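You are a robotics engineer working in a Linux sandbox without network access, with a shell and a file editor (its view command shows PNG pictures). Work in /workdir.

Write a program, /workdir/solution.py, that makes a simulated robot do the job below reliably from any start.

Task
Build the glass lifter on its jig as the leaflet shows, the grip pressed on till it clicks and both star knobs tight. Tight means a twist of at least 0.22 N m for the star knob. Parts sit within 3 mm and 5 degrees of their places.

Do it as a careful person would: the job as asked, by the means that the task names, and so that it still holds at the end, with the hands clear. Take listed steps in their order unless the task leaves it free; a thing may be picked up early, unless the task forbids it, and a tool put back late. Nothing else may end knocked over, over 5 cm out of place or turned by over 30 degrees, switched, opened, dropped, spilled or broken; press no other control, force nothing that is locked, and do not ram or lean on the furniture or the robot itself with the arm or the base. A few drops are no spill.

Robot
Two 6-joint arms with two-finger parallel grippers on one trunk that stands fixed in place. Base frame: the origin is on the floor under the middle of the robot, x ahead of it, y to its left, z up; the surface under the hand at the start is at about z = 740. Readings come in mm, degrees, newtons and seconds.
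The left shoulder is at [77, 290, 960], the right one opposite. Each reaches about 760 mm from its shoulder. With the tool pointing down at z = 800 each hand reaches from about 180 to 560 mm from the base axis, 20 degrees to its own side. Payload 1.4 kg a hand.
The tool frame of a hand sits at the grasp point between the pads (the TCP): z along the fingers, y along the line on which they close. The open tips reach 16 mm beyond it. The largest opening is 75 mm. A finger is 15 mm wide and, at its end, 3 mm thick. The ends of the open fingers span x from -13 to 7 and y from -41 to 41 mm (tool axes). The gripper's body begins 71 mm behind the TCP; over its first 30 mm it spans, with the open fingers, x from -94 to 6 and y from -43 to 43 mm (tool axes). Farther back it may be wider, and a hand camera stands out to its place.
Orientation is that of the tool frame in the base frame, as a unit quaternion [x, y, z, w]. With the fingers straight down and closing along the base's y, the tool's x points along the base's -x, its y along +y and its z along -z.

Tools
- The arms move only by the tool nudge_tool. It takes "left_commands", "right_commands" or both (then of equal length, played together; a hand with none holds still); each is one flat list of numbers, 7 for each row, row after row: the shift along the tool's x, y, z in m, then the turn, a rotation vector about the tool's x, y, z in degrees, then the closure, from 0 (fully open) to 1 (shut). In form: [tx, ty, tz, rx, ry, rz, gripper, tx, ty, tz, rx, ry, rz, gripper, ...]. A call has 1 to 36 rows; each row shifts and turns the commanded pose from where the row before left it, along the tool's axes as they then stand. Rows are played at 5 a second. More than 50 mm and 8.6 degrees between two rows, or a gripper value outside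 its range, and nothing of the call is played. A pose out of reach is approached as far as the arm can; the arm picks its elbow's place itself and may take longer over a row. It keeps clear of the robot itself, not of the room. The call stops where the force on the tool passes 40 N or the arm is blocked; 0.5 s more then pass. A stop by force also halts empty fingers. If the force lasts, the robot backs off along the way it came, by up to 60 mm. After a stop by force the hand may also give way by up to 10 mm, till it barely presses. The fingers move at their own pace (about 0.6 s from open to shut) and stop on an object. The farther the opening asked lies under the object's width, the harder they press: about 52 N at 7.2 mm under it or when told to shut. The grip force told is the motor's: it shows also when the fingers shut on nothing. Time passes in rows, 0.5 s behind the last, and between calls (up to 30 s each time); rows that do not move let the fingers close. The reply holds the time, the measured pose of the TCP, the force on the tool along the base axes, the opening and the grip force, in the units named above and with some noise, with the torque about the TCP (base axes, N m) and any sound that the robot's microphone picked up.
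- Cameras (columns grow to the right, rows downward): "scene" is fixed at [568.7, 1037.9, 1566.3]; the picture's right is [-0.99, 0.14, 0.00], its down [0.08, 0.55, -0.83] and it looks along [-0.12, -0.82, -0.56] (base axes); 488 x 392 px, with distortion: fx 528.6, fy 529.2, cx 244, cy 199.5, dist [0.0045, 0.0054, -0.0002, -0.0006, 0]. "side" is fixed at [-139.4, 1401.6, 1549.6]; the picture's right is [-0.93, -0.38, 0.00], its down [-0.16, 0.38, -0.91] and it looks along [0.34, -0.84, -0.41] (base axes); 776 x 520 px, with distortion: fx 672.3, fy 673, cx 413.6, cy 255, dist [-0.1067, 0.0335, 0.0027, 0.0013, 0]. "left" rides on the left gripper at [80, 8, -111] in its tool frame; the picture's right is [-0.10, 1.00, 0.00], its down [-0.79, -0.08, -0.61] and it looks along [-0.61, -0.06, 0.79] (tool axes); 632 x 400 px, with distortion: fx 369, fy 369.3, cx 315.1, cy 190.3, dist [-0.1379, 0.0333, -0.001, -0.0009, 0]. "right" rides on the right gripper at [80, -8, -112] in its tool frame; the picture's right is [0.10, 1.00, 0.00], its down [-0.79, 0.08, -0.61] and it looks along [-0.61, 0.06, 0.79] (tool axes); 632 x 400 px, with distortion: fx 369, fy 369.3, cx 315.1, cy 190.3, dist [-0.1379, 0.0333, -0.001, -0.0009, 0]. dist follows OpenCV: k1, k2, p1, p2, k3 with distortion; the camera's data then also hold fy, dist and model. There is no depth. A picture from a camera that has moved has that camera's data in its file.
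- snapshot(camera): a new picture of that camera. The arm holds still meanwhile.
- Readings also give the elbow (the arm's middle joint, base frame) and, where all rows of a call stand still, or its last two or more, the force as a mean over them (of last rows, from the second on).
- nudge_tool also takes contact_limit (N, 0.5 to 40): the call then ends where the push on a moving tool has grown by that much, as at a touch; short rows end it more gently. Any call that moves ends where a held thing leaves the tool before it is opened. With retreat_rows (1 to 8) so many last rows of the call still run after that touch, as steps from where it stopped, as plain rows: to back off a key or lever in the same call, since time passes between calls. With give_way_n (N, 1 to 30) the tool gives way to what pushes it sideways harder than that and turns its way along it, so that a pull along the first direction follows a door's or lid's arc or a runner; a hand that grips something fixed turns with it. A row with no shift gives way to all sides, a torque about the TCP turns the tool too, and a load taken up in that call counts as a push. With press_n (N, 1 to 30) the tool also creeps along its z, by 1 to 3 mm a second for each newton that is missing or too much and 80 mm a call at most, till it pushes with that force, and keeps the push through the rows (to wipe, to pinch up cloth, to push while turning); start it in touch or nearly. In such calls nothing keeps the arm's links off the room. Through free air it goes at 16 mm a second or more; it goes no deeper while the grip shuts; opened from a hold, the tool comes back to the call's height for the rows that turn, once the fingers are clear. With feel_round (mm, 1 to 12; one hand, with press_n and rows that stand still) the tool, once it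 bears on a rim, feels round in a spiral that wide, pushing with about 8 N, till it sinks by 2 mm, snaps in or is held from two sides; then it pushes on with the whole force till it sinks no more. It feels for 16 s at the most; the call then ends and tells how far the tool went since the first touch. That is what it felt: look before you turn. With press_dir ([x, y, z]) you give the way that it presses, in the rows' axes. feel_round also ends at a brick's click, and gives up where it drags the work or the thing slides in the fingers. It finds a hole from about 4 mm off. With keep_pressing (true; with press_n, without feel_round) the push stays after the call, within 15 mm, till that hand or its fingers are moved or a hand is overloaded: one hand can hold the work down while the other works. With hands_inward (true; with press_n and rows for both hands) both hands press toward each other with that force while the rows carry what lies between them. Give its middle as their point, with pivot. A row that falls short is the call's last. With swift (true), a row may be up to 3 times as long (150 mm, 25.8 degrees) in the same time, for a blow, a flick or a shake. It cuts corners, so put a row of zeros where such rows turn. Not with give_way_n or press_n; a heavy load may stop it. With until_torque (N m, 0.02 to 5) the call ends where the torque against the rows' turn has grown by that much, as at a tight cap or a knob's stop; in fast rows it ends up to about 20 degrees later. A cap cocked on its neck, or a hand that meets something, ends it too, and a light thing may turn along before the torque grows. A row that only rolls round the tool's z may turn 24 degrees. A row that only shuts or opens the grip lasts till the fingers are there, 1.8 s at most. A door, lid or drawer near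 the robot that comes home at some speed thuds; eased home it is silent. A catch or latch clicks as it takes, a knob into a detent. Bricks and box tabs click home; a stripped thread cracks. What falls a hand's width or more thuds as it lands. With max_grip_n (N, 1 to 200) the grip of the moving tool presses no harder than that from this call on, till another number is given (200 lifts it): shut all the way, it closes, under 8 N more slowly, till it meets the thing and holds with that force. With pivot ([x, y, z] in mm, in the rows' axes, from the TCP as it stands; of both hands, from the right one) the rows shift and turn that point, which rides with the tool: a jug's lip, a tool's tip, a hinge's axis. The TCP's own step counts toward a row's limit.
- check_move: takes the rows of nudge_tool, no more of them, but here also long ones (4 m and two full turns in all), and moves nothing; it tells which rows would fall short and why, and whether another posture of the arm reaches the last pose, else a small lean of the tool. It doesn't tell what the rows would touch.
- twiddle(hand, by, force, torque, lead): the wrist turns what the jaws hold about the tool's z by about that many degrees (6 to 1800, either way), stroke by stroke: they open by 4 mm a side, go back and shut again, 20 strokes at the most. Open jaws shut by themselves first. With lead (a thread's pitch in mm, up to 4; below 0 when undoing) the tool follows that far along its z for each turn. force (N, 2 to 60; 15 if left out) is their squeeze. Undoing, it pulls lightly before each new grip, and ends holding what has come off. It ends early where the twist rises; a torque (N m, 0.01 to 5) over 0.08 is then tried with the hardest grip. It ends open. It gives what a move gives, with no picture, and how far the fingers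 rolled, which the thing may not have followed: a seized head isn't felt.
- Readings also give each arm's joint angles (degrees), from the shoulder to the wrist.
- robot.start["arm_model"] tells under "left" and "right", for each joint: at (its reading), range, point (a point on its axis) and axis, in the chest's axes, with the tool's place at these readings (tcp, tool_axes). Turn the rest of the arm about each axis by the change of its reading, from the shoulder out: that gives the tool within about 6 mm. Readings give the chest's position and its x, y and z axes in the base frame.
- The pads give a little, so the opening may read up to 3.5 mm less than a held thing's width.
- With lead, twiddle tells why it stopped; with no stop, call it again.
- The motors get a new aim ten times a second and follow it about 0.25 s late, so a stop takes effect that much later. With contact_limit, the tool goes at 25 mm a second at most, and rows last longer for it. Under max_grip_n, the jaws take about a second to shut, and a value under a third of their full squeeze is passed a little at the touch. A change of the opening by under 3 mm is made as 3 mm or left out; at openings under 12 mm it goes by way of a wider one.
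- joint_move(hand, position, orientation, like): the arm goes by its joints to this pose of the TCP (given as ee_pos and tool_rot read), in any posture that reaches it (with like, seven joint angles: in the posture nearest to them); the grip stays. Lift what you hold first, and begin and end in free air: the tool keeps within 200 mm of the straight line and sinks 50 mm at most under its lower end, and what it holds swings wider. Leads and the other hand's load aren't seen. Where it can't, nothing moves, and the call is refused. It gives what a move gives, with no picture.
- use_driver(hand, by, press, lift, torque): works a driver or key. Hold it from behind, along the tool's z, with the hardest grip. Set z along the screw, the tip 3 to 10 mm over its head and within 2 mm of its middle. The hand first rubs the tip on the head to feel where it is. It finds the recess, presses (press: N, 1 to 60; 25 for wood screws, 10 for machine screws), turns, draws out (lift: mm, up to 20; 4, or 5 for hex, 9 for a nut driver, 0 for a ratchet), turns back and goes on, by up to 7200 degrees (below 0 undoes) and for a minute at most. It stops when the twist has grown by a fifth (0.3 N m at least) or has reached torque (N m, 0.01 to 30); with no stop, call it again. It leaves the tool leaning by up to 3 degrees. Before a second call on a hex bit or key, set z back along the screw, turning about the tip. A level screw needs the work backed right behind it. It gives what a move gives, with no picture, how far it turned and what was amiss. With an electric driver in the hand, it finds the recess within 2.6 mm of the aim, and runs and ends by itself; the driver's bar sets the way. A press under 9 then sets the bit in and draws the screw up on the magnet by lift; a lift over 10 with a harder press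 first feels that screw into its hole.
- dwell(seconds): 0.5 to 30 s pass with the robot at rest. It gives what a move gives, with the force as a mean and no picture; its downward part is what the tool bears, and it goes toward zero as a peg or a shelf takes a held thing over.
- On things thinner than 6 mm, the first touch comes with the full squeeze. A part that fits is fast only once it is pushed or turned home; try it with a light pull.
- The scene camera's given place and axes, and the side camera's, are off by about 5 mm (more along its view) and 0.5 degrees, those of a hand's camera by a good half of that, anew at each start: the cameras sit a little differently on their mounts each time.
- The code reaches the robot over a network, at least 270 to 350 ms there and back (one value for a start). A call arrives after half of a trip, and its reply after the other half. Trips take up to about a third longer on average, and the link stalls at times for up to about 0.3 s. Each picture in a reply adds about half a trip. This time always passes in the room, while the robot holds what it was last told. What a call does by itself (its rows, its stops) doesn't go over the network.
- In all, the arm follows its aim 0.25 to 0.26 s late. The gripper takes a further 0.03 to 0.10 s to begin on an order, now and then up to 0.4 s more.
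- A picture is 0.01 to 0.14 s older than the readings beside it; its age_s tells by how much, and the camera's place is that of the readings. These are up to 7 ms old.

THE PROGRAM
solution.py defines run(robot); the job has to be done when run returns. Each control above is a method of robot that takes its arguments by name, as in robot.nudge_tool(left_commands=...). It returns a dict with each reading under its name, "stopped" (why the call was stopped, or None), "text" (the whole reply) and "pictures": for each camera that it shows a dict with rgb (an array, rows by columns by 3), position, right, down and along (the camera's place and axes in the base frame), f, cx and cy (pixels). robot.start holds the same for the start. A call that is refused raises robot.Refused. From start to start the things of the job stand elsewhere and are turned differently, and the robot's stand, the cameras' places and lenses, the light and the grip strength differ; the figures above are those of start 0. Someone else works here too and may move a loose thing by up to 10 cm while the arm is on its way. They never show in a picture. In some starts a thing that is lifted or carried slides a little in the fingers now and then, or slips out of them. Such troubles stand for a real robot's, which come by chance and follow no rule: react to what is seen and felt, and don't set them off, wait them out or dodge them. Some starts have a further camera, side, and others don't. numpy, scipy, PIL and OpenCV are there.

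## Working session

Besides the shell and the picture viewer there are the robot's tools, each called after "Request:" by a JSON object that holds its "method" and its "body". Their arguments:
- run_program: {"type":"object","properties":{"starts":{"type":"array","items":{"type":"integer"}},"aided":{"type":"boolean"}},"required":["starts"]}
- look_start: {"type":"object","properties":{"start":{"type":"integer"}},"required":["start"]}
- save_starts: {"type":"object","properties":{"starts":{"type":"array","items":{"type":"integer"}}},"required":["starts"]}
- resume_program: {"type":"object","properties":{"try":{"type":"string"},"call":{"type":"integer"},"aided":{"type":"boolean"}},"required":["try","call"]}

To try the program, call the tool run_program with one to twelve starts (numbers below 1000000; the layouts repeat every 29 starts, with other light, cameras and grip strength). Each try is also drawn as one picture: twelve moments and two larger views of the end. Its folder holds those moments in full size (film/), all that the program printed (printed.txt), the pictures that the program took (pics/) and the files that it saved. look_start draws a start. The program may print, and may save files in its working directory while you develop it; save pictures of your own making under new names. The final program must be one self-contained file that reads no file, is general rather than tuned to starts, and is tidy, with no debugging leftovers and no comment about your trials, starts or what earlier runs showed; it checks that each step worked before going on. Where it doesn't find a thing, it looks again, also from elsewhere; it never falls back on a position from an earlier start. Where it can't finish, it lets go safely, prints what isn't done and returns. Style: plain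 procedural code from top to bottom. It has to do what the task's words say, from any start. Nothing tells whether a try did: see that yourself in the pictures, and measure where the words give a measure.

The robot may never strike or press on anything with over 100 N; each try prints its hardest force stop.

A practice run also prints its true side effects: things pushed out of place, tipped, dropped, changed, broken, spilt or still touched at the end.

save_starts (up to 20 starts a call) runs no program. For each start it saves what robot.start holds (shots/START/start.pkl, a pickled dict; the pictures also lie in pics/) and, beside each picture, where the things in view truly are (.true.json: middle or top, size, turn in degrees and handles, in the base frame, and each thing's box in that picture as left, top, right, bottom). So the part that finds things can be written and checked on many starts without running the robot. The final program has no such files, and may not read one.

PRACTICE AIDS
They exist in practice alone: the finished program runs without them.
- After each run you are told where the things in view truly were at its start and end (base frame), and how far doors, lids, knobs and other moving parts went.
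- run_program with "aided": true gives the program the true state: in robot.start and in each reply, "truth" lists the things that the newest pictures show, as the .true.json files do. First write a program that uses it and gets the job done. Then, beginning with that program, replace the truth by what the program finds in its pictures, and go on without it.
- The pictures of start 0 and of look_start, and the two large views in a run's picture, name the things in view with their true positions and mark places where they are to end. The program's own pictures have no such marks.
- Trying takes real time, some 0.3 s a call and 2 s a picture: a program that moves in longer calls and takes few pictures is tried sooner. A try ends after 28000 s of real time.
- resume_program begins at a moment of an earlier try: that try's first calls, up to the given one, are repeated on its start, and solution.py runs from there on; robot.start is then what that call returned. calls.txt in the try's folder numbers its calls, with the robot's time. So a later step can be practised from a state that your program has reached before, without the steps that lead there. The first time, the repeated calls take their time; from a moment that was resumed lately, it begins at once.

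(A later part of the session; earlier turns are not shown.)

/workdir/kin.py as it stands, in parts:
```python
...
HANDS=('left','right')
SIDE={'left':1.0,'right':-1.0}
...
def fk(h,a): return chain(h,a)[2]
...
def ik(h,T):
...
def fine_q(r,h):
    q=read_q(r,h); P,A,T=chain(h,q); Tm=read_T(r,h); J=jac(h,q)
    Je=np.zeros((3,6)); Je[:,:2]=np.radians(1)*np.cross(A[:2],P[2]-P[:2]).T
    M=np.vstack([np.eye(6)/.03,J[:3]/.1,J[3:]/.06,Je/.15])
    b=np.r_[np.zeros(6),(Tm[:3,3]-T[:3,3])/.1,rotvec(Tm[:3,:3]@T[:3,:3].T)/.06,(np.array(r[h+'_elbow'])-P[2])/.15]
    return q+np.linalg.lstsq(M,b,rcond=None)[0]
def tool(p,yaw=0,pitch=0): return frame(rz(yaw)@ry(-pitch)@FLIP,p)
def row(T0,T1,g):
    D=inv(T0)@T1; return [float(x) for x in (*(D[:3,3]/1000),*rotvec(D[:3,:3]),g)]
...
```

Request:
{"method": "run_program", "body": {"starts": [0,3,7]}}

```text
start 0: the program ran to its end; ended at 136 s after 104 calls; force stops 0; side effects: none; picture: runs/004_start0/film.png
truly, at the start (base frame, mm): suction pad middle [486.0, 279.0, 763.0], turned 152.0 degrees; coil spring middle [663.0, -29.0, 747.0], turned 39.0 degrees; suction pad middle [426.0, -283.0, 763.0], turned -28.0 degrees; coil spring middle [581.0, -114.0, 747.0], turned 134.0 degrees; lifter body middle [362.0, -1.0, 766.0], turned -95.0 degrees; handle grip middle [637.0, -402.0, 747.0], turned 67.0 degrees; star knob middle [606.0, 180.0, 749.0], turned -167.0 degrees; star knob middle [481.0, -453.0, 749.0], turned 27.0 degrees
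truly, at the end (base frame, mm): suction pad middle [486.0, 279.0, 763.0], turned 152.0 degrees; coil spring middle [663.0, -29.0, 747.0], turned 39.0 degrees; suction pad middle [426.0, -283.0, 763.0], turned -28.0 degrees; coil spring middle [581.0, -114.0, 747.0], turned 134.0 degrees; lifter body middle [362.0, -1.0, 766.0], turned -95.0 degrees; handle grip middle [637.0, -402.0, 747.0], turned 67.0 degrees; star knob middle [606.0, 180.0, 749.0], turned -167.0 degrees; star knob middle [481.0, -453.0, 749.0], turned 27.0 degrees
left [  0.    10.65  16.67 -27.32  -0.     0.  ] [-0.08  1.84 -0.88  2.1  -0.22  2.81] [-0.1   1.85 -0.87  2.12 -0.2   2.8 ] 1.3
right [  0.    10.65  16.67 -27.32  -0.     0.  ] [-0.17 -0.77 -1.    1.89  0.21  2.8 ] [-0.2  -0.75 -0.97  1.92  0.2   2.8 ] 2.8
time: 2.8
left_ee_pos: [329.2, 298.7, 917.2]
left_tool_rot: [-0.009, 1.0, -0.002, -0.015]
left_force: [1.7, 0.3, 1.4]
left_ft_torque: [0.03, 0.02, 0.02]
left_width: 75.0
left_grip_force: 0.1
left_joint angles: [0.0, 12.2, 0.0, 105.8, 63.7, 89.8, 1.0]
left_elbow: [136.0, 300.1, 1218.2]
right_ee_pos: [327.8, -302.3, 928.3]
right_tool_rot: [-0.023, 1.0, 0.002, -0.001]
right_force: [0.0, 0.9, 0.4]
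right_ft_torque: [0.0, 0.02, 0.02]
right_width: 75.0
right_grip_force: 0.1
right_joint angles: [-0.2, 9.9, 0.0, 105.7, 64.6, 89.8, -2.8]
right_elbow: [125.1, -300.1, 1220.0]
chest position: [-0.0, 0.1, 960.1]
chest axes: [[1.0, 0.0001, 0.0], [-0.0001, 1.0, 0.0], [0.0, 0.0, 1.0]]

start 3: the program ran to its end; ended at 131 s after 104 calls; force stops 0; side effects: none; picture: runs/004_start3/film.png
truly, at the start (base frame, mm): suction pad middle [502.0, 418.0, 763.0], turned -76.0 degrees; coil spring middle [682.0, 354.0, 747.0], turned 147.0 degrees; suction pad middle [426.0, -229.0, 763.0], turned -11.0 degrees; coil spring middle [389.0, -360.0, 747.0], turned -43.0 degrees; lifter body middle [346.0, 10.0, 766.0], turned -87.0 degrees; handle grip middle [607.0, -237.0, 747.0], turned -97.0 degrees; star knob middle [591.0, 245.0, 749.0], turned 105.0 degrees; star knob middle [528.0, -410.0, 749.0], turned -164.0 degrees
truly, at the end (base frame, mm): suction pad middle [502.0, 418.0, 763.0], turned -76.0 degrees; coil spring middle [682.0, 354.0, 747.0], turned 147.0 degrees; suction pad middle [426.0, -229.0, 763.0], turned -11.0 degrees; coil spring middle [389.0, -360.0, 747.0], turned -43.0 degrees; lifter body middle [346.0, 10.0, 766.0], turned -87.0 degrees; handle grip middle [607.0, -237.0, 747.0], turned -97.0 degrees; star knob middle [591.0, 245.0, 749.0], turned 105.0 degrees; star knob middle [528.0, -410.0, 749.0], turned -164.0 degrees
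left [  0.    10.65  16.67 -27.32  -0.     0.  ] [ 0.03  1.41 -0.5   2.04  0.43  2.32] [-0.    1.45 -0.47  2.02  0.4   2.3 ] 1.1
right [  0.    10.65  16.67 -27.32  -0.     0.  ] [-0.08  1.39 -0.79  1.5   0.11 -2.72] [-0.1   1.35 -0.77  1.52  0.1  -2.7 ] 2.6
time: 2.6
left_ee_pos: [327.1, 301.1, 917.5]
left_tool_rot: [-0.009, 1.0, 0.004, -0.016]
left_force: [0.7, -0.3, 0.4]
left_ft_torque: [0.0, 0.04, 0.01]
left_width: 75.1
left_grip_force: 0.0
left_joint angles: [-0.1, 11.8, 0.0, 106.2, 63.8, 90.4, 0.9]
left_elbow: [134.0, 300.0, 1218.0]
right_ee_pos: [327.0, -297.9, 917.9]
right_tool_rot: [0.025, 1.0, 0.0, -0.019]
right_force: [1.8, 0.8, 0.2]
right_ft_torque: [0.0, 0.05, 0.0]
right_width: 75.1
right_grip_force: 0.0
right_joint angles: [-0.1, 12.0, 0.0, 105.9, 64.2, 89.9, 2.7]
right_elbow: [135.1, -300.0, 1217.8]
chest position: [-0.1, 0.1, 960.1]
chest axes: [[1.0, -0.0001, 0.0], [0.0001, 1.0, 0.0], [0.0, 0.0, 1.0]]

start 7: the program ran to its end; ended at 131 s after 104 calls; force stops 0; side effects: none; picture: runs/004_start7/film.png
truly, at the start (base frame, mm): suction pad middle [437.0, 325.0, 763.0], turned 6.0 degrees; coil spring middle [665.0, 51.0, 747.0], turned 130.0 degrees; suction pad middle [529.0, -378.0, 763.0], turned 130.0 degrees; coil spring middle [427.0, -219.0, 747.0], turned 101.0 degrees; lifter body middle [401.0, -17.0, 766.0], turned -89.0 degrees; handle grip middle [654.0, -378.0, 747.0], turned -89.0 degrees; star knob middle [568.0, 313.0, 749.0], turned 83.0 degrees; star knob middle [362.0, -307.0, 749.0], turned -65.0 degrees
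truly, at the end (base frame, mm): suction pad middle [437.0, 325.0, 763.0], turned 6.0 degrees; coil spring middle [665.0, 51.0, 747.0], turned 130.0 degrees; suction pad middle [529.0, -378.0, 763.0], turned 130.0 degrees; coil spring middle [427.0, -219.0, 747.0], turned 101.0 degrees; lifter body middle [401.0, -17.0, 766.0], turned -89.0 degrees; handle grip middle [654.0, -378.0, 747.0], turned -89.0 degrees; star knob middle [568.0, 313.0, 749.0], turned 83.0 degrees; star knob middle [362.0, -307.0, 749.0], turned -65.0 degrees
left [  0.    10.65  16.67 -27.32  -0.     0.  ] [ 0.07  0.06 -0.68  2.13 -0.61  2.7 ] [ 0.1   0.05 -0.67  2.12 -0.6   2.7 ] 1.2
right [  0.    10.65  16.67 -27.32  -0.     0.  ] [-0.01 -0.46 -1.17  2.06 -0.32  2.51] [ 0.   -0.45 -1.17  2.02 -0.3   2.5 ] 2.6
time: 2.6
left_ee_pos: [328.9, 298.1, 922.9]
left_tool_rot: [-0.01, 1.0, -0.005, -0.003]
left_force: [1.3, 0.3, 1.4]
left_ft_torque: [-0.03, 0.09, 0.04]
left_width: 75.0
left_grip_force: 0.0
left_joint angles: [-0.1, 10.7, 0.0, 106.1, 63.7, 89.4, 0.9]
left_elbow: [129.1, 300.0, 1218.9]
right_ee_pos: [327.6, -302.9, 927.8]
right_tool_rot: [-0.022, 1.0, -0.003, -0.003]
right_force: [0.0, -0.2, 1.2]
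right_ft_torque: [0.0, 0.03, -0.01]
right_width: 75.0
right_grip_force: 0.0
right_joint angles: [0.0, 10.2, 0.0, 105.5, 64.7, 90.3, -2.5]
right_elbow: [127.0, -300.0, 1220.0]
chest position: [-0.1, -0.0, 960.0]
chest axes: [[1.0, 0.0, 0.0], [0.0, 1.0, 0.0], [0.0, 0.0, 1.0]]
```

```bash
cd /workdir; ls runs
```

```text
002_start1
003_start1
004_start0
004_start3
004_start7
```

```bash
cd /workdir; python3 -c "
exec(open('kin.py').read())
import sys
D=pickle.load(open('runs/004_start0/data.pkl','rb'))
prev=None
for tag,n,c,q,r in D[:68]:
    print(f'{tag:5s}',r['time'],*[ (q[h]-c[h]) for h in HANDS],'dq',*[q[h]-prev[h] if prev else '' for h in HANDS[:1]],r['left_force'])
    prev=q
"
```

```text
big   3.9 [ 0.    1.55 -0.88  1.04 -0.21  1.01] [-0.02 -0.76 -0.98  1.6   0.2   0.81] dq  [0.5, 0.5, 0.4]
3     5.0 [-0.47 -1.37  1.34 -1.24 -1.27 -1.12] [-0.29 -0.88  1.26 -1.05 -1.3  -0.99] dq [ 2.53  0.07 -0.78  0.72  1.94  0.88] [-1.8, 0.4, -0.3]
-0.4  6.1 [-0.11 -0.84  0.8  -0.58 -0.58 -0.6 ] [-0.12 -0.48  0.6  -0.69 -0.4  -0.31] dq [-0.03  0.14 -0.14  0.26  0.29  0.12] [-0.5, -1.8, -1.0]
-0.4  7.1 [ 0.14 -0.43  0.38 -0.2  -0.26 -0.22] [ 0.21 -0.12  0.21 -0.39 -0.09 -0.  ] dq [-0.15  0.01 -0.02 -0.02 -0.08 -0.02] [-2.3, 0.0, -0.3]
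-0.4  8.2 [ 0.41 -0.05  0.03  0.07  0.11  0.11] [ 0.57  0.28 -0.2  -0.01  0.21  0.39] dq [-0.13 -0.02  0.05 -0.13 -0.03 -0.07] [0.2, 1.0, 0.9]
-0.4  9.3 [ 0.7   0.3  -0.36  0.41  0.41  0.49] [ 0.53  0.63 -0.58  0.32  0.6   0.78] dq [-0.11 -0.05  0.02 -0.06 -0.1  -0.02] [1.1, 0.3, 0.5]
-0.4  10.4 [ 0.51  0.66 -0.73  0.73  0.78  0.81] [ 0.59  1.02 -0.9   0.71  0.71  0.69] dq [-0.59 -0.04  0.03 -0.08 -0.02 -0.08] [1.6, -0.4, 1.1]
-0.4  11.5 [ 0.7   1.06 -1.08  1.08  1.    0.9 ] [ 0.69  1.37 -0.65  1.03  0.71  0.69] dq [-0.21 -0.    0.05 -0.04 -0.19 -0.31] [1.9, 0.9, 0.7]
-0.4  12.6 [ 0.51  1.45 -0.92  1.21  1.19  1.2 ] [ 0.4   1.77 -0.99  1.41  1.08  0.91] dq [-0.59 -0.01  0.57 -0.27 -0.2  -0.1 ] [1.5, 0.3, -0.4]
-0.4  13.7 [ 0.54  1.71 -1.08  1.31  1.09  1.08] [ 0.63  1.36 -0.7   1.33  0.89  0.8 ] dq [-0.36 -0.14  0.23 -0.3  -0.5  -0.51] [1.8, 0.5, 0.9]
-0.4  15.0 [ 0.53  1.39 -0.77  1.1   1.11  0.9 ] [ 0.62  1.54 -0.7   1.32  0.81  0.8 ] dq [-0.41 -0.72  0.72 -0.61 -0.39 -0.59] [1.7, 0.4, 1.2]
-0.4  16.1 [ 0.47  1.72 -0.81  1.12  1.3   1.1 ] [ 0.53  1.65 -0.81  1.33  1.02  0.81] dq [-0.47 -0.07  0.36 -0.38 -0.2  -0.2 ] [1.8, 0.4, 0.8]
0.2   17.2 [ 0.3   1.34 -0.38  0.71  0.81  0.7 ] [ 0.32  1.45 -0.59  1.07  0.82  0.59] dq [ 0.03 -0.18  0.23 -0.21 -0.3  -0.19] [2.4, -0.1, -0.5]
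0.2   18.3 [ 0.12  1.14 -0.18  0.51  0.62  0.5 ] [ 0.18  1.24 -0.38  0.88  0.6   0.41] dq [ 0.02 -0.    0.    0.    0.01 -0.01] [1.3, -0.5, -0.4]
0.2   19.4 [0.1  0.94 0.02 0.31 0.4  0.29] [ 0.16  1.07 -0.19  0.7   0.45  0.23] dq [ 0.18 -0.    0.    0.   -0.02 -0.01] [1.6, 0.1, 1.6]
0.2   20.5 [-0.03  0.77  0.17  0.21  0.28  0.1 ] [-0.03  0.87  0.    0.49  0.28  0.02] dq [ 0.06  0.03 -0.06  0.09  0.08  0.02] [0.1, 0.8, 0.3]
0.2   21.6 [-0.16  0.56  0.36  0.02  0.12 -0.02] [-0.19  0.66  0.23  0.32  0.19 -0.11] dq [ 0.07 -0.01 -0.01  0.01  0.04  0.08] [1.1, 0.2, -0.1]
0.2   22.7 [-0.28  0.36  0.55 -0.2  -0.08 -0.23] [-0.32  0.45  0.42  0.13 -0.   -0.4 ] dq [ 0.08 -0.01 -0.01 -0.02  0.   -0.02] [0.0, -0.2, 0.2]
0.2   23.8 [-0.49  0.25  0.69 -0.29 -0.19 -0.41] [-0.49  0.26  0.62 -0.08 -0.19 -0.51] dq [-0.01  0.09 -0.06  0.11  0.09  0.03] [-0.6, -0.4, -0.6]
0.2   24.9 [-0.43 -0.05  0.92 -0.5  -0.41 -0.59] [-0.5   0.06  0.75 -0.16 -0.28 -0.7 ] dq [ 0.27 -0.1   0.03 -0.01 -0.02  0.02] [-0.5, 0.1, -1.2]
0.2   26.0 [-0.33 -0.14  0.98 -0.58 -0.62 -0.8 ] [-0.4  -0.11  0.94 -0.38 -0.51 -0.89] dq [ 0.29  0.12 -0.15  0.12 -0.01 -0.01] [-1.1, -1.0, -1.2]
0.2   27.1 [-0.24 -0.33  1.17 -0.79 -0.71 -0.99] [-0.37 -0.33  0.9  -0.48 -0.68 -1.01] dq [ 0.3   0.   -0.01 -0.01  0.11  0.01] [-2.0, -0.2, 0.2]
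0.2   28.2 [-0.31 -0.52  0.93 -0.86 -0.87 -1.09] [-0.48 -0.53  1.05 -0.74 -0.81 -1.  ] dq [ 0.12  0.01 -0.44  0.13  0.04  0.1 ] [-1.6, -0.2, -1.0]
0.2   29.4 [-0.32 -0.71  1.12 -0.99 -1.   -1.23] [-0.52 -0.67  1.14 -0.86 -0.71 -1.  ] dq [ 0.2   0.01 -0.01  0.08  0.08  0.06] [-0.8, 0.0, -1.5]
0.2   30.5 [-0.29 -0.92  0.95 -0.88 -1.01 -1.09] [-0.55 -0.87  1.25 -1.06 -0.78 -0.89] dq [ 0.23 -0.01 -0.37  0.3   0.19  0.34] [-1.5, -0.5, -1.4]
0.2   31.6 [-0.27 -1.13  1.13 -1.07 -1.09 -1.29] [-0.37 -1.08  0.83 -1.08 -0.99 -1.12] dq [ 0.21 -0.01 -0.02  0.01  0.12 -0.  ] [-1.8, -1.2, -1.6]
0     32.8 [-0.29 -1.13  1.12 -1.08 -0.89 -1.21] [-0.28 -1.08  0.83 -1.08 -0.97 -1.01] dq [-0.02 -0.   -0.01 -0.    0.2   0.09] [-1.7, -0.5, -0.3]
0     33.9 [-0.28 -1.13  1.11 -1.08 -0.89 -1.21] [-0.3  -1.07  0.78 -1.06 -0.9  -1.  ] dq [ 0.01  0.   -0.01 -0.01  0.01 -0.  ] [-2.3, 0.0, 0.1]
-3    35.0 [ 0.52  1.85 -1.08  1.35  1.32  0.99] [ 0.42  1.69 -0.88  1.43  1.11  1.09] dq [-2.2  -0.02  0.81 -0.56 -0.8  -0.8 ] [1.8, -0.5, -1.0]
1     36.1 [-0.22  0.76 -0.02  0.32  0.31 -0.02] [-0.27  0.62  0.1   0.4   0.13 -0.01] dq [ 0.26 -0.1   0.06 -0.04 -0.01 -0.01] [1.0, -0.6, -0.4]
1     37.1 [-0.33 -0.16  0.92 -0.53 -0.51 -0.9 ] [-0.53 -0.34  1.01 -0.36 -0.6  -0.89] dq [ 0.89  0.09 -0.06  0.15  0.17  0.12] [-0.7, 0.3, -0.7]
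-2    38.3 [ 0.72  1.66 -0.87  1.04  1.12  0.89] [ 0.73  1.5  -0.89  1.31  0.93  0.71] dq [-0.95 -0.18  0.21 -0.43 -0.36 -0.21] [1.2, 0.2, -0.1]
2     39.5 [-0.33 -0.28  1.   -0.66 -0.72 -0.9 ] [-0.21 -0.35  1.01 -0.46 -0.81 -1.01] dq [ 0.95  0.06 -0.13  0.3   0.16  0.21] [-0.4, 0.3, -0.6]
dwell 45.3 [-0.29 -0.27  0.82 -0.59 -0.69 -0.91] [-0.2  -0.35  0.88 -0.39 -0.7  -0.81] dq [ 0.04  0.01 -0.18  0.07  0.02 -0.01] [-1.5, -0.1, -1.2]
big   48.4 [ 0.42 -1.43  1.03  1.47  0.03 -0.41] [ 0.27 -1.22  0.83  1.81 -0.02  0.1 ] dq [ -0.09  29.48 -29.87  -9.31  -0.07  -0.3 ] [-1.7, -0.7, 0.7]
3     49.5 [-0.32 -1.45  1.07 -1.3  -1.39 -1.59] [-0.22 -1.64  1.26 -1.18 -1.33 -1.09] dq [ 2.26  2.98 -2.95  0.22  1.58  1.82] [-3.3, -0.5, -1.2]
-0.4  50.7 [ 0.07 -1.1   0.4  -0.4  -0.7  -0.7 ] [ 0.07 -1.17  0.48 -0.71 -0.59 -0.4 ] dq [-0.01 -0.04 -0.27  0.51  0.29  0.49] [-1.7, -0.1, -0.1]
-0.4  51.8 [ 0.37 -0.61 -0.08  0.08 -0.39 -0.4 ] [ 0.43 -0.85  0.1  -0.34 -0.28 -0.09] dq [-0.1   0.08 -0.08  0.07 -0.09 -0.1 ] [-0.7, -0.2, -0.6]
-0.4  53.1 [ 0.58 -0.26 -0.45  0.41  0.01 -0.02] [ 0.56 -0.46 -0.28 -0.02  0.    0.3 ] dq [-0.19 -0.04  0.03 -0.07  0.   -0.01] [-0.9, -0.1, 0.0]
-0.4  54.3 [ 0.6   0.11 -0.81  0.77  0.3   0.32] [ 0.81 -0.06 -0.67  0.39  0.39  0.71] dq [-0.39 -0.03  0.04 -0.04 -0.11 -0.07] [0.3, 0.1, 1.0]
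-0.4  55.4 [ 0.53  0.5  -1.12  1.17  0.63  0.71] [ 0.67  0.32 -1.06  0.77  0.7   0.79] dq [-0.47 -0.01  0.09 -0.   -0.07 -0.  ] [1.9, 0.3, 0.5]
-0.4  56.5 [ 0.57  0.89 -0.91  1.19  1.    0.9 ] [ 0.7   0.68 -1.18  1.18  0.79  0.79] dq [-0.36 -0.01  0.6  -0.38 -0.03 -0.22] [1.5, 0.6, 0.6]
-0.4  57.7 [ 0.66  1.28 -1.33  1.57  0.87  0.81] [ 0.66  1.05 -0.71  1.36  0.59  0.42] dq [-0.31 -0.   -0.02 -0.01 -0.53 -0.49] [1.2, 1.2, 0.5]
-0.4  58.8 [ 0.72  1.64 -1.26  1.45  0.79  0.9 ] [ 0.72  1.45 -1.09  1.71  0.82  0.59] dq [-0.34 -0.04  0.48 -0.52 -0.47 -0.31] [1.9, 0.0, 0.5]
-0.4  59.9 [ 0.41  1.99 -1.5   1.6   1.14  0.89] [ 0.64  1.8  -0.79  1.49  0.92  0.71] dq [-0.7  -0.05  0.16 -0.25 -0.05 -0.42] [2.1, -0.1, 0.4]
-0.4  61.0 [ 0.68  2.35 -1.09  1.4   1.    1.08] [ 0.69  2.16 -0.91  1.47  0.99  0.81] dq [-0.13 -0.04  0.81 -0.6  -0.54 -0.21] [2.5, 0.3, -0.8]
0.2   62.1 [ 0.44  2.08 -0.76  0.99  0.72  0.68] [ 0.5   1.93 -0.41  0.97  0.51  0.41] dq [-0.05 -0.07  0.13 -0.21 -0.08 -0.2 ] [3.1, -0.2, 1.4]
0.2   63.3 [ 0.25  1.88 -0.57  0.78  0.61  0.47] [ 0.31  1.72 -0.18  0.72  0.4   0.2 ] dq [ 0.01  0.   -0.01 -0.01  0.09 -0.  ] [1.9, 1.0, -0.8]
0.2   64.3 [ 0.12  1.67 -0.36  0.6   0.41  0.28] [ 0.16  1.52 -0.01  0.57  0.21  0.02] dq [ 0.07 -0.01  0.    0.01 -0.    0.01] [1.7, 0.5, 0.2]
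0.2   65.4 [ 0.06  1.48 -0.17  0.39  0.21  0.08] [ 0.12  1.32  0.17  0.39  0.01 -0.19] dq [ 0.14  0.   -0.01 -0.01  0.   -0.01] [2.1, -0.1, 0.0]
0.2   66.5 [-0.07  1.29  0.04  0.18  0.   -0.11] [ 0.02  1.14  0.4   0.19 -0.18 -0.31] dq [ 0.07  0.02  0.01 -0.01 -0.01  0.01] [0.6, -1.1, -0.5]
0.2   67.6 [-0.22  1.08  0.23 -0.02 -0.21 -0.3 ] [-0.18  0.96  0.54  0.   -0.28 -0.51] dq [ 0.05 -0.01 -0.    0.01 -0.01  0.02] [0.9, -0.1, 0.2]
0.2   68.7 [-0.4   0.88  0.41 -0.14 -0.29 -0.43] [-0.36  0.73  0.71 -0.2  -0.41 -0.72] dq [ 0.02 -0.   -0.02  0.08  0.12  0.07] [-0.3, 0.6, 0.1]
0.2   69.8 [-0.39  0.69  0.58 -0.37 -0.4  -0.6 ] [-0.42  0.54  0.9  -0.39 -0.63 -0.89] dq [ 0.2   0.01 -0.03 -0.03  0.09  0.03] [1.0, 0.7, -0.3]
0.2   70.9 [-0.43  0.49  0.75 -0.52 -0.6  -0.79] [-0.3   0.37  0.74 -0.56 -0.83 -1.09] dq [ 0.16  0.   -0.04  0.06  0.01  0.01] [-0.9, 0.1, -0.9]
0.2   72.0 [-0.33  0.3   0.92 -0.73 -0.8  -1.  ] [-0.32  0.13  0.78 -0.78 -1.   -0.79] dq [ 0.3   0.   -0.03 -0.01 -0.   -0.01] [-2.2, -0.1, -0.6]
0.2   73.1 [-0.31  0.09  0.95 -0.7  -1.   -1.01] [-0.38 -0.    0.92 -0.99 -0.9  -0.9 ] dq [ 0.22 -0.   -0.17  0.22 -0.    0.19] [-1.5, 0.7, -0.7]
0.2   74.2 [-0.38 -0.07  1.   -0.72 -1.02 -0.99] [-0.25 -0.22  1.08 -1.11 -1.09 -0.89] dq [ 0.14  0.03 -0.15  0.18  0.18  0.23] [-0.9, 0.3, -1.3]
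0.2   75.2 [-0.4  -0.26  1.2  -0.93 -1.17 -1.1 ] [-0.41 -0.39  1.23 -1.3  -0.99 -1.  ] dq [ 0.18  0.01  0.   -0.01  0.04  0.08] [-1.6, -0.3, -0.2]
0.2   76.4 [-0.45 -0.42  0.99 -0.82 -1.09 -1.08] [-0.32 -0.6   0.4  -0.9  -1.11 -0.9 ] dq [ 0.15  0.05 -0.41  0.31  0.28  0.22] [-1.6, -0.6, -0.6]
0     77.5 [-0.43 -0.43  0.98 -0.81 -1.03 -0.98] [-0.31 -0.59  0.4  -0.81 -1.11 -0.88] dq [ 0.02 -0.01 -0.    0.01  0.06  0.11] [-1.7, 0.1, 0.4]
0     78.6 [-0.42 -0.4   0.93 -0.79 -1.02 -0.98] [-0.29 -0.58  0.35 -0.78 -1.1  -0.89] dq [ 0.02  0.02 -0.05  0.02  0.01 -0.01] [-2.0, -0.9, 0.1]
-3    79.8 [ 0.39  2.26 -0.51  1.09  1.01  1.  ] [ 0.36  2.28 -1.1   1.9   0.88  0.8 ] dq [-2.2  -0.33  1.56 -1.11 -0.96 -1.02] [2.9, -0.1, -0.6]
1     80.8 [-0.29  1.03  0.52 -0.27 -0.07 -0.31] [-0.3   1.31 -0.1   0.73 -0.07 -0.31] dq [ 0.32 -0.23  0.03 -0.36 -0.09 -0.3 ] [1.6, -0.9, 0.2]
1     82.1 [-0.19  0.09  0.87 -0.74 -0.91 -1.2 ] [-0.3   0.34  0.91 -0.28 -0.82 -1.09] dq [ 1.1   0.06 -0.65  0.53  0.17  0.11] [-1.2, -0.9, 0.4]
-2    83.2 [ 0.62  1.99 -1.02  1.14  0.82  0.69] [ 0.7   2.2  -0.94  1.6   0.93  0.59] dq [-1.19 -0.1   0.11 -0.12 -0.27 -0.11] [2.4, -0.4, -0.2]
2     84.2 [-0.4   0.04  1.01 -0.8  -0.87 -1.  ] [-0.3   0.2   1.26 -0.49 -1.01 -1.09] dq [0.98 0.06 0.02 0.06 0.31 0.31] [-1.2, 0.2, -0.1]
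dwell 90.1 [-0.29  0.08  0.86 -0.73 -0.81 -0.91] [-0.07  0.18  1.14 -0.5  -0.93 -1.09] dq [ 0.11  0.03 -0.15  0.07  0.07  0.08] [-0.9, 0.6, -0.8]
```

```bash
cd /workdir; cat > solution.py <<'EOF'
exec(open('/workdir/kin.py').read())
def run(robot):
    rng=np.random.default_rng(int(robot.start['left_ee_pos'][0]*10))
    cmd={}; data=[]; cur={}
    for h in HANDS:
        T=tool([330,300*SIDE[h],920])
        r=robot.joint_move(hand=h,position=T[:3,3].tolist(),orientation=Rot.from_matrix(T[:3,:3]).as_quat().tolist())
        cmd[h]=ik(h,T)
    def play(seq,tag,info=None):
        k={}
        for h in HANDS:
            Ts=[fk(h,q) for q in [cmd[h]]+list(seq[h])]
            k[h+'_commands']=sum([row(Ts[i],Ts[i+1],0) for i in range(len(Ts)-1)],[])
        try: r=robot.nudge_tool(**k)
        except robot.Refused as e:
            print('refused',tag,e); return
        q0=dict(cur); c0=dict(cmd)
        for h in HANDS: cmd[h]=seq[h][-1]; cur[h]=fine_q(r,h)
        data.append((tag,info,seq,c0,q0,dict(cur),r['time'],r['stopped']))
    d=np.array([.5,1.6,1.1,1.2,1.05,1.0]); bias=np.array([-.1,-.3,0,-.2,0,0])
    for p,pitch in (([470,300,850],0),([330,300,830],0)):
        home={h:ik(h,tool(np.array(p)*[1,SIDE[h],1],0,pitch)) for h in HANDS}
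        play({h:np.linspace(cmd[h],home[h],13)[1:] for h in HANDS},'big')
        play({h:[cur[h]+bias]*2 for h in HANDS},'rest')
        for shape in ('tri','hold'):
          for i in range(40):
            sg={h:np.where(np.abs(cur[h]-home[h])>1.5,np.sign(home[h]-cur[h]),rng.choice([-1,1],6)) for h in HANDS}
            A={h:sg[h]*(d*.8+rng.uniform(0,1.3,6)) for h in HANDS}
            ex={h:np.sign(A[h])*np.maximum(0,np.abs(A[h])-d-.3) for h in HANDS}
            play({h:[cur[h]+bias+A[h]]*(1 if shape=='tri' else 2)+[cur[h]+bias+ex[h]] for h in HANDS},shape,A)
        for i in range(20):
            tg={h:home[h]+rng.uniform(-1,1,6) for h in HANDS}
            amp=np.linspace(1.7,.7,10); sg=np.array([1,1,-1,1,1,1])
            play({h:[tg[h]+bias]+[tg[h]+bias+sg*d*a*(-1)**k*(.7 if k==0 else 1) for k,a in enumerate(amp)]+[tg[h]+bias] for h in HANDS},'dither',tg)
    pickle.dump(data,open('data.pkl','wb'))
EOF
```

```text
(no output)
```

Request:
{"method": "run_program", "body": {"starts": [0,3,7,10]}}

```text
start 0: the program ran to its end; ended at 371 s after 206 calls; force stops 0; side effects: none; picture: runs/005_start0/film.png
truly, at the start (base frame, mm): suction pad middle [486.0, 279.0, 763.0], turned 152.0 degrees; coil spring middle [663.0, -29.0, 747.0], turned 39.0 degrees; suction pad middle [426.0, -283.0, 763.0], turned -28.0 degrees; coil spring middle [581.0, -114.0, 747.0], turned 134.0 degrees; lifter body middle [362.0, -1.0, 766.0], turned -95.0 degrees; handle grip middle [637.0, -402.0, 747.0], turned 67.0 degrees; star knob middle [606.0, 180.0, 749.0], turned -167.0 degrees; star knob middle [481.0, -453.0, 749.0], turned 27.0 degrees
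truly, at the end (base frame, mm): suction pad middle [486.0, 279.0, 763.0], turned 152.0 degrees; coil spring middle [663.0, -29.0, 747.0], turned 39.0 degrees; suction pad middle [426.0, -283.0, 763.0], turned -28.0 degrees; coil spring middle [581.0, -114.0, 747.0], turned 134.0 degrees; lifter body middle [362.0, -1.0, 766.0], turned -95.0 degrees; handle grip middle [637.0, -402.0, 747.0], turned 67.0 degrees; star knob middle [606.0, 180.0, 749.0], turned -167.0 degrees; star knob middle [481.0, -453.0, 749.0], turned 27.0 degrees

start 3: the program ran to its end; ended at 359 s after 206 calls; force stops 0; side effects: none; picture: runs/005_start3/film.png
truly, at the start (base frame, mm): suction pad middle [502.0, 418.0, 763.0], turned -76.0 degrees; coil spring middle [682.0, 354.0, 747.0], turned 147.0 degrees; suction pad middle [426.0, -229.0, 763.0], turned -11.0 degrees; coil spring middle [389.0, -360.0, 747.0], turned -43.0 degrees; lifter body middle [346.0, 10.0, 766.0], turned -87.0 degrees; handle grip middle [607.0, -237.0, 747.0], turned -97.0 degrees; star knob middle [591.0, 245.0, 749.0], turned 105.0 degrees; star knob middle [528.0, -410.0, 749.0], turned -164.0 degrees
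truly, at the end (base frame, mm): suction pad middle [502.0, 418.0, 763.0], turned -76.0 degrees; coil spring middle [682.0, 354.0, 747.0], turned 147.0 degrees; suction pad middle [331.0, -213.0, 763.0], turned -15.0 degrees; coil spring middle [389.0, -360.0, 747.0], turned -43.0 degrees; lifter body middle [346.0, 10.0, 766.0], turned -87.0 degrees; handle grip middle [607.0, -237.0, 747.0], turned -97.0 degrees; star knob middle [591.0, 245.0, 749.0], turned 105.0 degrees; star knob middle [528.0, -410.0, 749.0], turned -164.0 degrees

start 7: the program ran to its end; ended at 360 s after 206 calls; force stops 0; side effects: none; picture: runs/005_start7/film.png
truly, at the start (base frame, mm): suction pad middle [437.0, 325.0, 763.0], turned 6.0 degrees; coil spring middle [665.0, 51.0, 747.0], turned 130.0 degrees; suction pad middle [529.0, -378.0, 763.0], turned 130.0 degrees; coil spring middle [427.0, -219.0, 747.0], turned 101.0 degrees; lifter body middle [401.0, -17.0, 766.0], turned -89.0 degrees; handle grip middle [654.0, -378.0, 747.0], turned -89.0 degrees; star knob middle [568.0, 313.0, 749.0], turned 83.0 degrees; star knob middle [362.0, -307.0, 749.0], turned -65.0 degrees
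truly, at the end (base frame, mm): suction pad middle [438.0, 411.0, 763.0], turned 8.0 degrees; coil spring middle [665.0, 51.0, 747.0], turned 130.0 degrees; suction pad middle [529.0, -378.0, 763.0], turned 130.0 degrees; coil spring middle [427.0, -219.0, 747.0], turned 101.0 degrees; lifter body middle [401.0, -17.0, 766.0], turned -89.0 degrees; handle grip middle [654.0, -378.0, 747.0], turned -89.0 degrees; star knob middle [568.0, 313.0, 749.0], turned 83.0 degrees; star knob middle [362.0, -307.0, 749.0], turned -65.0 degrees

start 10: the program ran to its end; ended at 367 s after 206 calls; force stops 0; side effects: none; picture: runs/005_start10/film.png
truly, at the start (base frame, mm): suction pad middle [320.0, 242.0, 763.0], turned -34.0 degrees; coil spring middle [566.0, 73.0, 747.0], turned 112.0 degrees; suction pad middle [325.0, -383.0, 763.0], turned 154.0 degrees; coil spring middle [337.0, -282.0, 747.0], turned -72.0 degrees; lifter body middle [310.0, -54.0, 766.0], turned -95.0 degrees; handle grip middle [641.0, -349.0, 747.0], turned -41.0 degrees; star knob middle [456.0, 171.0, 749.0], turned -86.0 degrees; star knob middle [434.0, -537.0, 749.0], turned 147.0 degrees
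truly, at the end (base frame, mm): suction pad middle [320.0, 242.0, 763.0], turned -34.0 degrees; coil spring middle [566.0, 73.0, 747.0], turned 112.0 degrees; suction pad middle [325.0, -383.0, 763.0], turned 154.0 degrees; coil spring middle [337.0, -282.0, 747.0], turned -72.0 degrees; lifter body middle [310.0, -54.0, 766.0], turned -95.0 degrees; handle grip middle [641.0, -349.0, 747.0], turned -41.0 degrees; star knob middle [456.0, 171.0, 749.0], turned -86.0 degrees; star knob middle [434.0, -537.0, 749.0], turned 147.0 degrees
```

```bash
cd /workdir; ls runs; python3 -c "import matplotlib" 
```

```text
002_start1
003_start1
004_start0
004_start3
004_start7
005_start0
005_start10
005_start3
005_start7Traceback (most recent call last):
  File "<string>", line 1, in <module>
    import matplotlib
ModuleNotFoundError: No module named 'matplotlib'
```

```bash
cd /workdir; cat > plot.py <<'EOF'
import cv2,numpy as np
COL=[(255,0,0),(0,160,0),(0,0,255),(0,160,200),(200,0,200),(0,0,0),(200,200,0),(120,120,120)]
def plot(series,title='',W=480,H=330,xl=None,yl=None,line=False):
    im=np.full((H,W,3),255,np.uint8)
    X=np.concatenate([np.asarray(s[0],float) for s in series]);Y=np.concatenate([np.asarray(s[1],float) for s in series])
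    xl=xl or (X.min(),X.max()+1e-9);yl=yl or (Y.min(),Y.max()+1e-9)
    f=lambda x,y:(int(40+(x-xl[0])/(xl[1]-xl[0])*(W-50)),int(H-20-(y-yl[0])/(yl[1]-yl[0])*(H-40)))
    def ticks(l):
        st=10**np.floor(np.log10((l[1]-l[0])/2)); n=(l[1]-l[0])/st
        st*= 1 if n<8 else 2 if n<16 else 5
        return np.arange(np.ceil(l[0]/st)*st,l[1]+1e-9,st)
    for t in ticks(xl): cv2.line(im,f(t,yl[0]),f(t,yl[1]),(220,220,220)); cv2.putText(im,f'{t:g}'[:6],(f(t,0)[0]-8,H-5),0,.35,(0,0,0))
    for t in ticks(yl): cv2.line(im,f(xl[0],t),f(xl[1],t),(220,220,220)); cv2.putText(im,f'{round(t,6):g}'[:6],(2,f(0,t)[1]+3),0,.35,(0,0,0))
    for k,s in enumerate(series):
        P=[f(x,y) for x,y in zip(s[0],s[1])]
        for p in P: cv2.circle(im,p,2,COL[k%8],-1)
        if line: cv2.polylines(im,[np.array(P)],False,COL[k%8])
    cv2.putText(im,title,(45,14),0,.5,(0,0,0)); return im
def grid(ims,cols,out='/workdir/tmp/m.png'):
    while len(ims)%cols: ims.append(np.full_like(ims[0],255))
    cv2.imwrite(out,np.vstack([np.hstack(ims[i:i+cols]) for i in range(0,len(ims),cols)]))
EOF
python3 -c "
exec(open('kin.py').read())
from plot import *
Ds=[pickle.load(open(f'runs/005_start{s}/data.pkl','rb')) for s in (0,3,7,10)]
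ims=[]
for j in range(6):
  for half in (0,1):
    for shape in ('tri','hold'):
        S=[]
        for D in Ds:
          k=[i for i,d in enumerate(D) if d[0]=='big'][1]
          for h in HANDS:
            E=[d for d in (D[k:] if half else D[:k]) if d[0]==shape]
            S.append(([d[1][h][j] for d in E],[d[5][h][j]-d[4][h][j] for d in E]))
        ims.append(plot(S,f'J{j+1} {shape} {half}',xl=(-2.7,2.7),yl=(-1.3,1.3),H=280))
grid(ims,4)
for D in Ds:
  k=[i for i,d in enumerate(D) if d[0]=='big'][1]
  for h in HANDS:
    for part in (D[:k],D[k:]):
      E=np.array([d[5][h]-d[1][h] for d in part if d[0]=='dither'])
      P=np.array([fk(h,d[5][h])[:3,3]-fk(h,d[1][h])[:3,3] for d in part if d[0]=='dither'])
      print(h,len(E),E.mean(0),E.std(0),P.mean(0),P.std(0))
"
```

```text
left 20 [-0.18  0.04  0.4  -0.47  0.05 -0.14] [0.2  0.44 0.3  0.3  0.31 0.3 ] [-0.16 -1.04 -2.  ] [1.58 1.51 3.48]
left 20 [-0.26  0.04  0.35 -0.53  0.09  0.03] [0.19 0.35 0.21 0.37 0.33 0.32] [-0.18 -0.97 -1.6 ] [2.06 1.5  1.84]
right 20 [-0.07 -0.25  0.53 -0.34 -0.09 -0.04] [0.22 0.53 0.2  0.49 0.23 0.19] [-0.84 -0.71 -0.5 ] [2.78 1.62 3.47]
right 20 [-0.33 -0.58  0.18  0.32 -0.06  0.06] [0.21 0.35 0.24 0.51 0.25 0.19] [-1.24 -1.74  2.2 ] [2.61 1.39 1.78]
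left 20 [-0.08 -0.11  0.48 -0.58 -0.09 -0.01] [0.1  0.61 0.19 0.45 0.45 0.35] [ 0.2  -0.81 -1.45] [2.76 1.65 4.25]
left 20 [ 0.02  0.09  0.35 -0.61  0.17 -0.33] [0.11 0.36 0.2  0.48 0.43 0.31] [ 0.05  0.85 -1.89] [2.51 1.38 1.56]
right 20 [-0.07  0.17  0.27 -0.39 -0.09 -0.17] [0.15 0.56 0.34 0.31 0.37 0.32] [-0.02 -0.6  -2.39] [2.48 1.55 4.02]
right 20 [ 0.02 -0.    0.43 -0.44 -0.02 -0.11] [0.15 0.32 0.28 0.32 0.38 0.34] [-1.01  0.14 -1.62] [2.78 1.35 1.8 ]
left 20 [-0.15 -0.01 -0.09 -0.08 -0.2  -0.11] [0.19 0.58 0.17 0.28 0.43 0.32] [ 0.87 -1.57  0.34] [1.79 2.03 4.01]
left 20 [-0.03  0.03  0.07 -0.09 -0.01 -0.12] [0.22 0.37 0.25 0.35 0.43 0.32] [-0.16 -0.13 -0.44] [2.17 1.85 1.73]
right 20 [-0.05 -0.06  0.21 -0.09  0.01 -0.02] [0.19 0.54 0.3  0.35 0.26 0.18] [-0.55 -0.3  -0.43] [2.29 1.64 4.15]
right 20 [ 0.15 -0.3   0.44 -0.19 -0.16 -0.27] [0.14 0.26 0.25 0.4  0.29 0.14] [-1.41  0.44 -0.14] [2.63 1.27 1.38]
left 20 [-0.08 -0.28  0.73 -0.65  0.02  0.06] [0.11 0.49 0.35 0.33 0.4  0.22] [-0.51 -0.58 -1.18] [2.68 1.54 3.68]
left 20 [ 0.03 -0.05  0.34 -0.45  0.12  0.06] [0.13 0.34 0.28 0.44 0.43 0.27] [-0.26  0.43 -1.16] [2.83 1.32 1.92]
right 20 [-0.06  0.04  0.44 -0.35  0.1  -0.02] [0.19 0.53 0.29 0.23 0.32 0.16] [-0.81 -0.13 -2.09] [1.91 1.81 4.18]
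right 20 [-0.09  0.02  0.15 -0.19 -0.1  -0.02] [0.13 0.33 0.25 0.3  0.29 0.15] [-0.24 -0.7  -0.69] [1.75 1.31 1.62]
```

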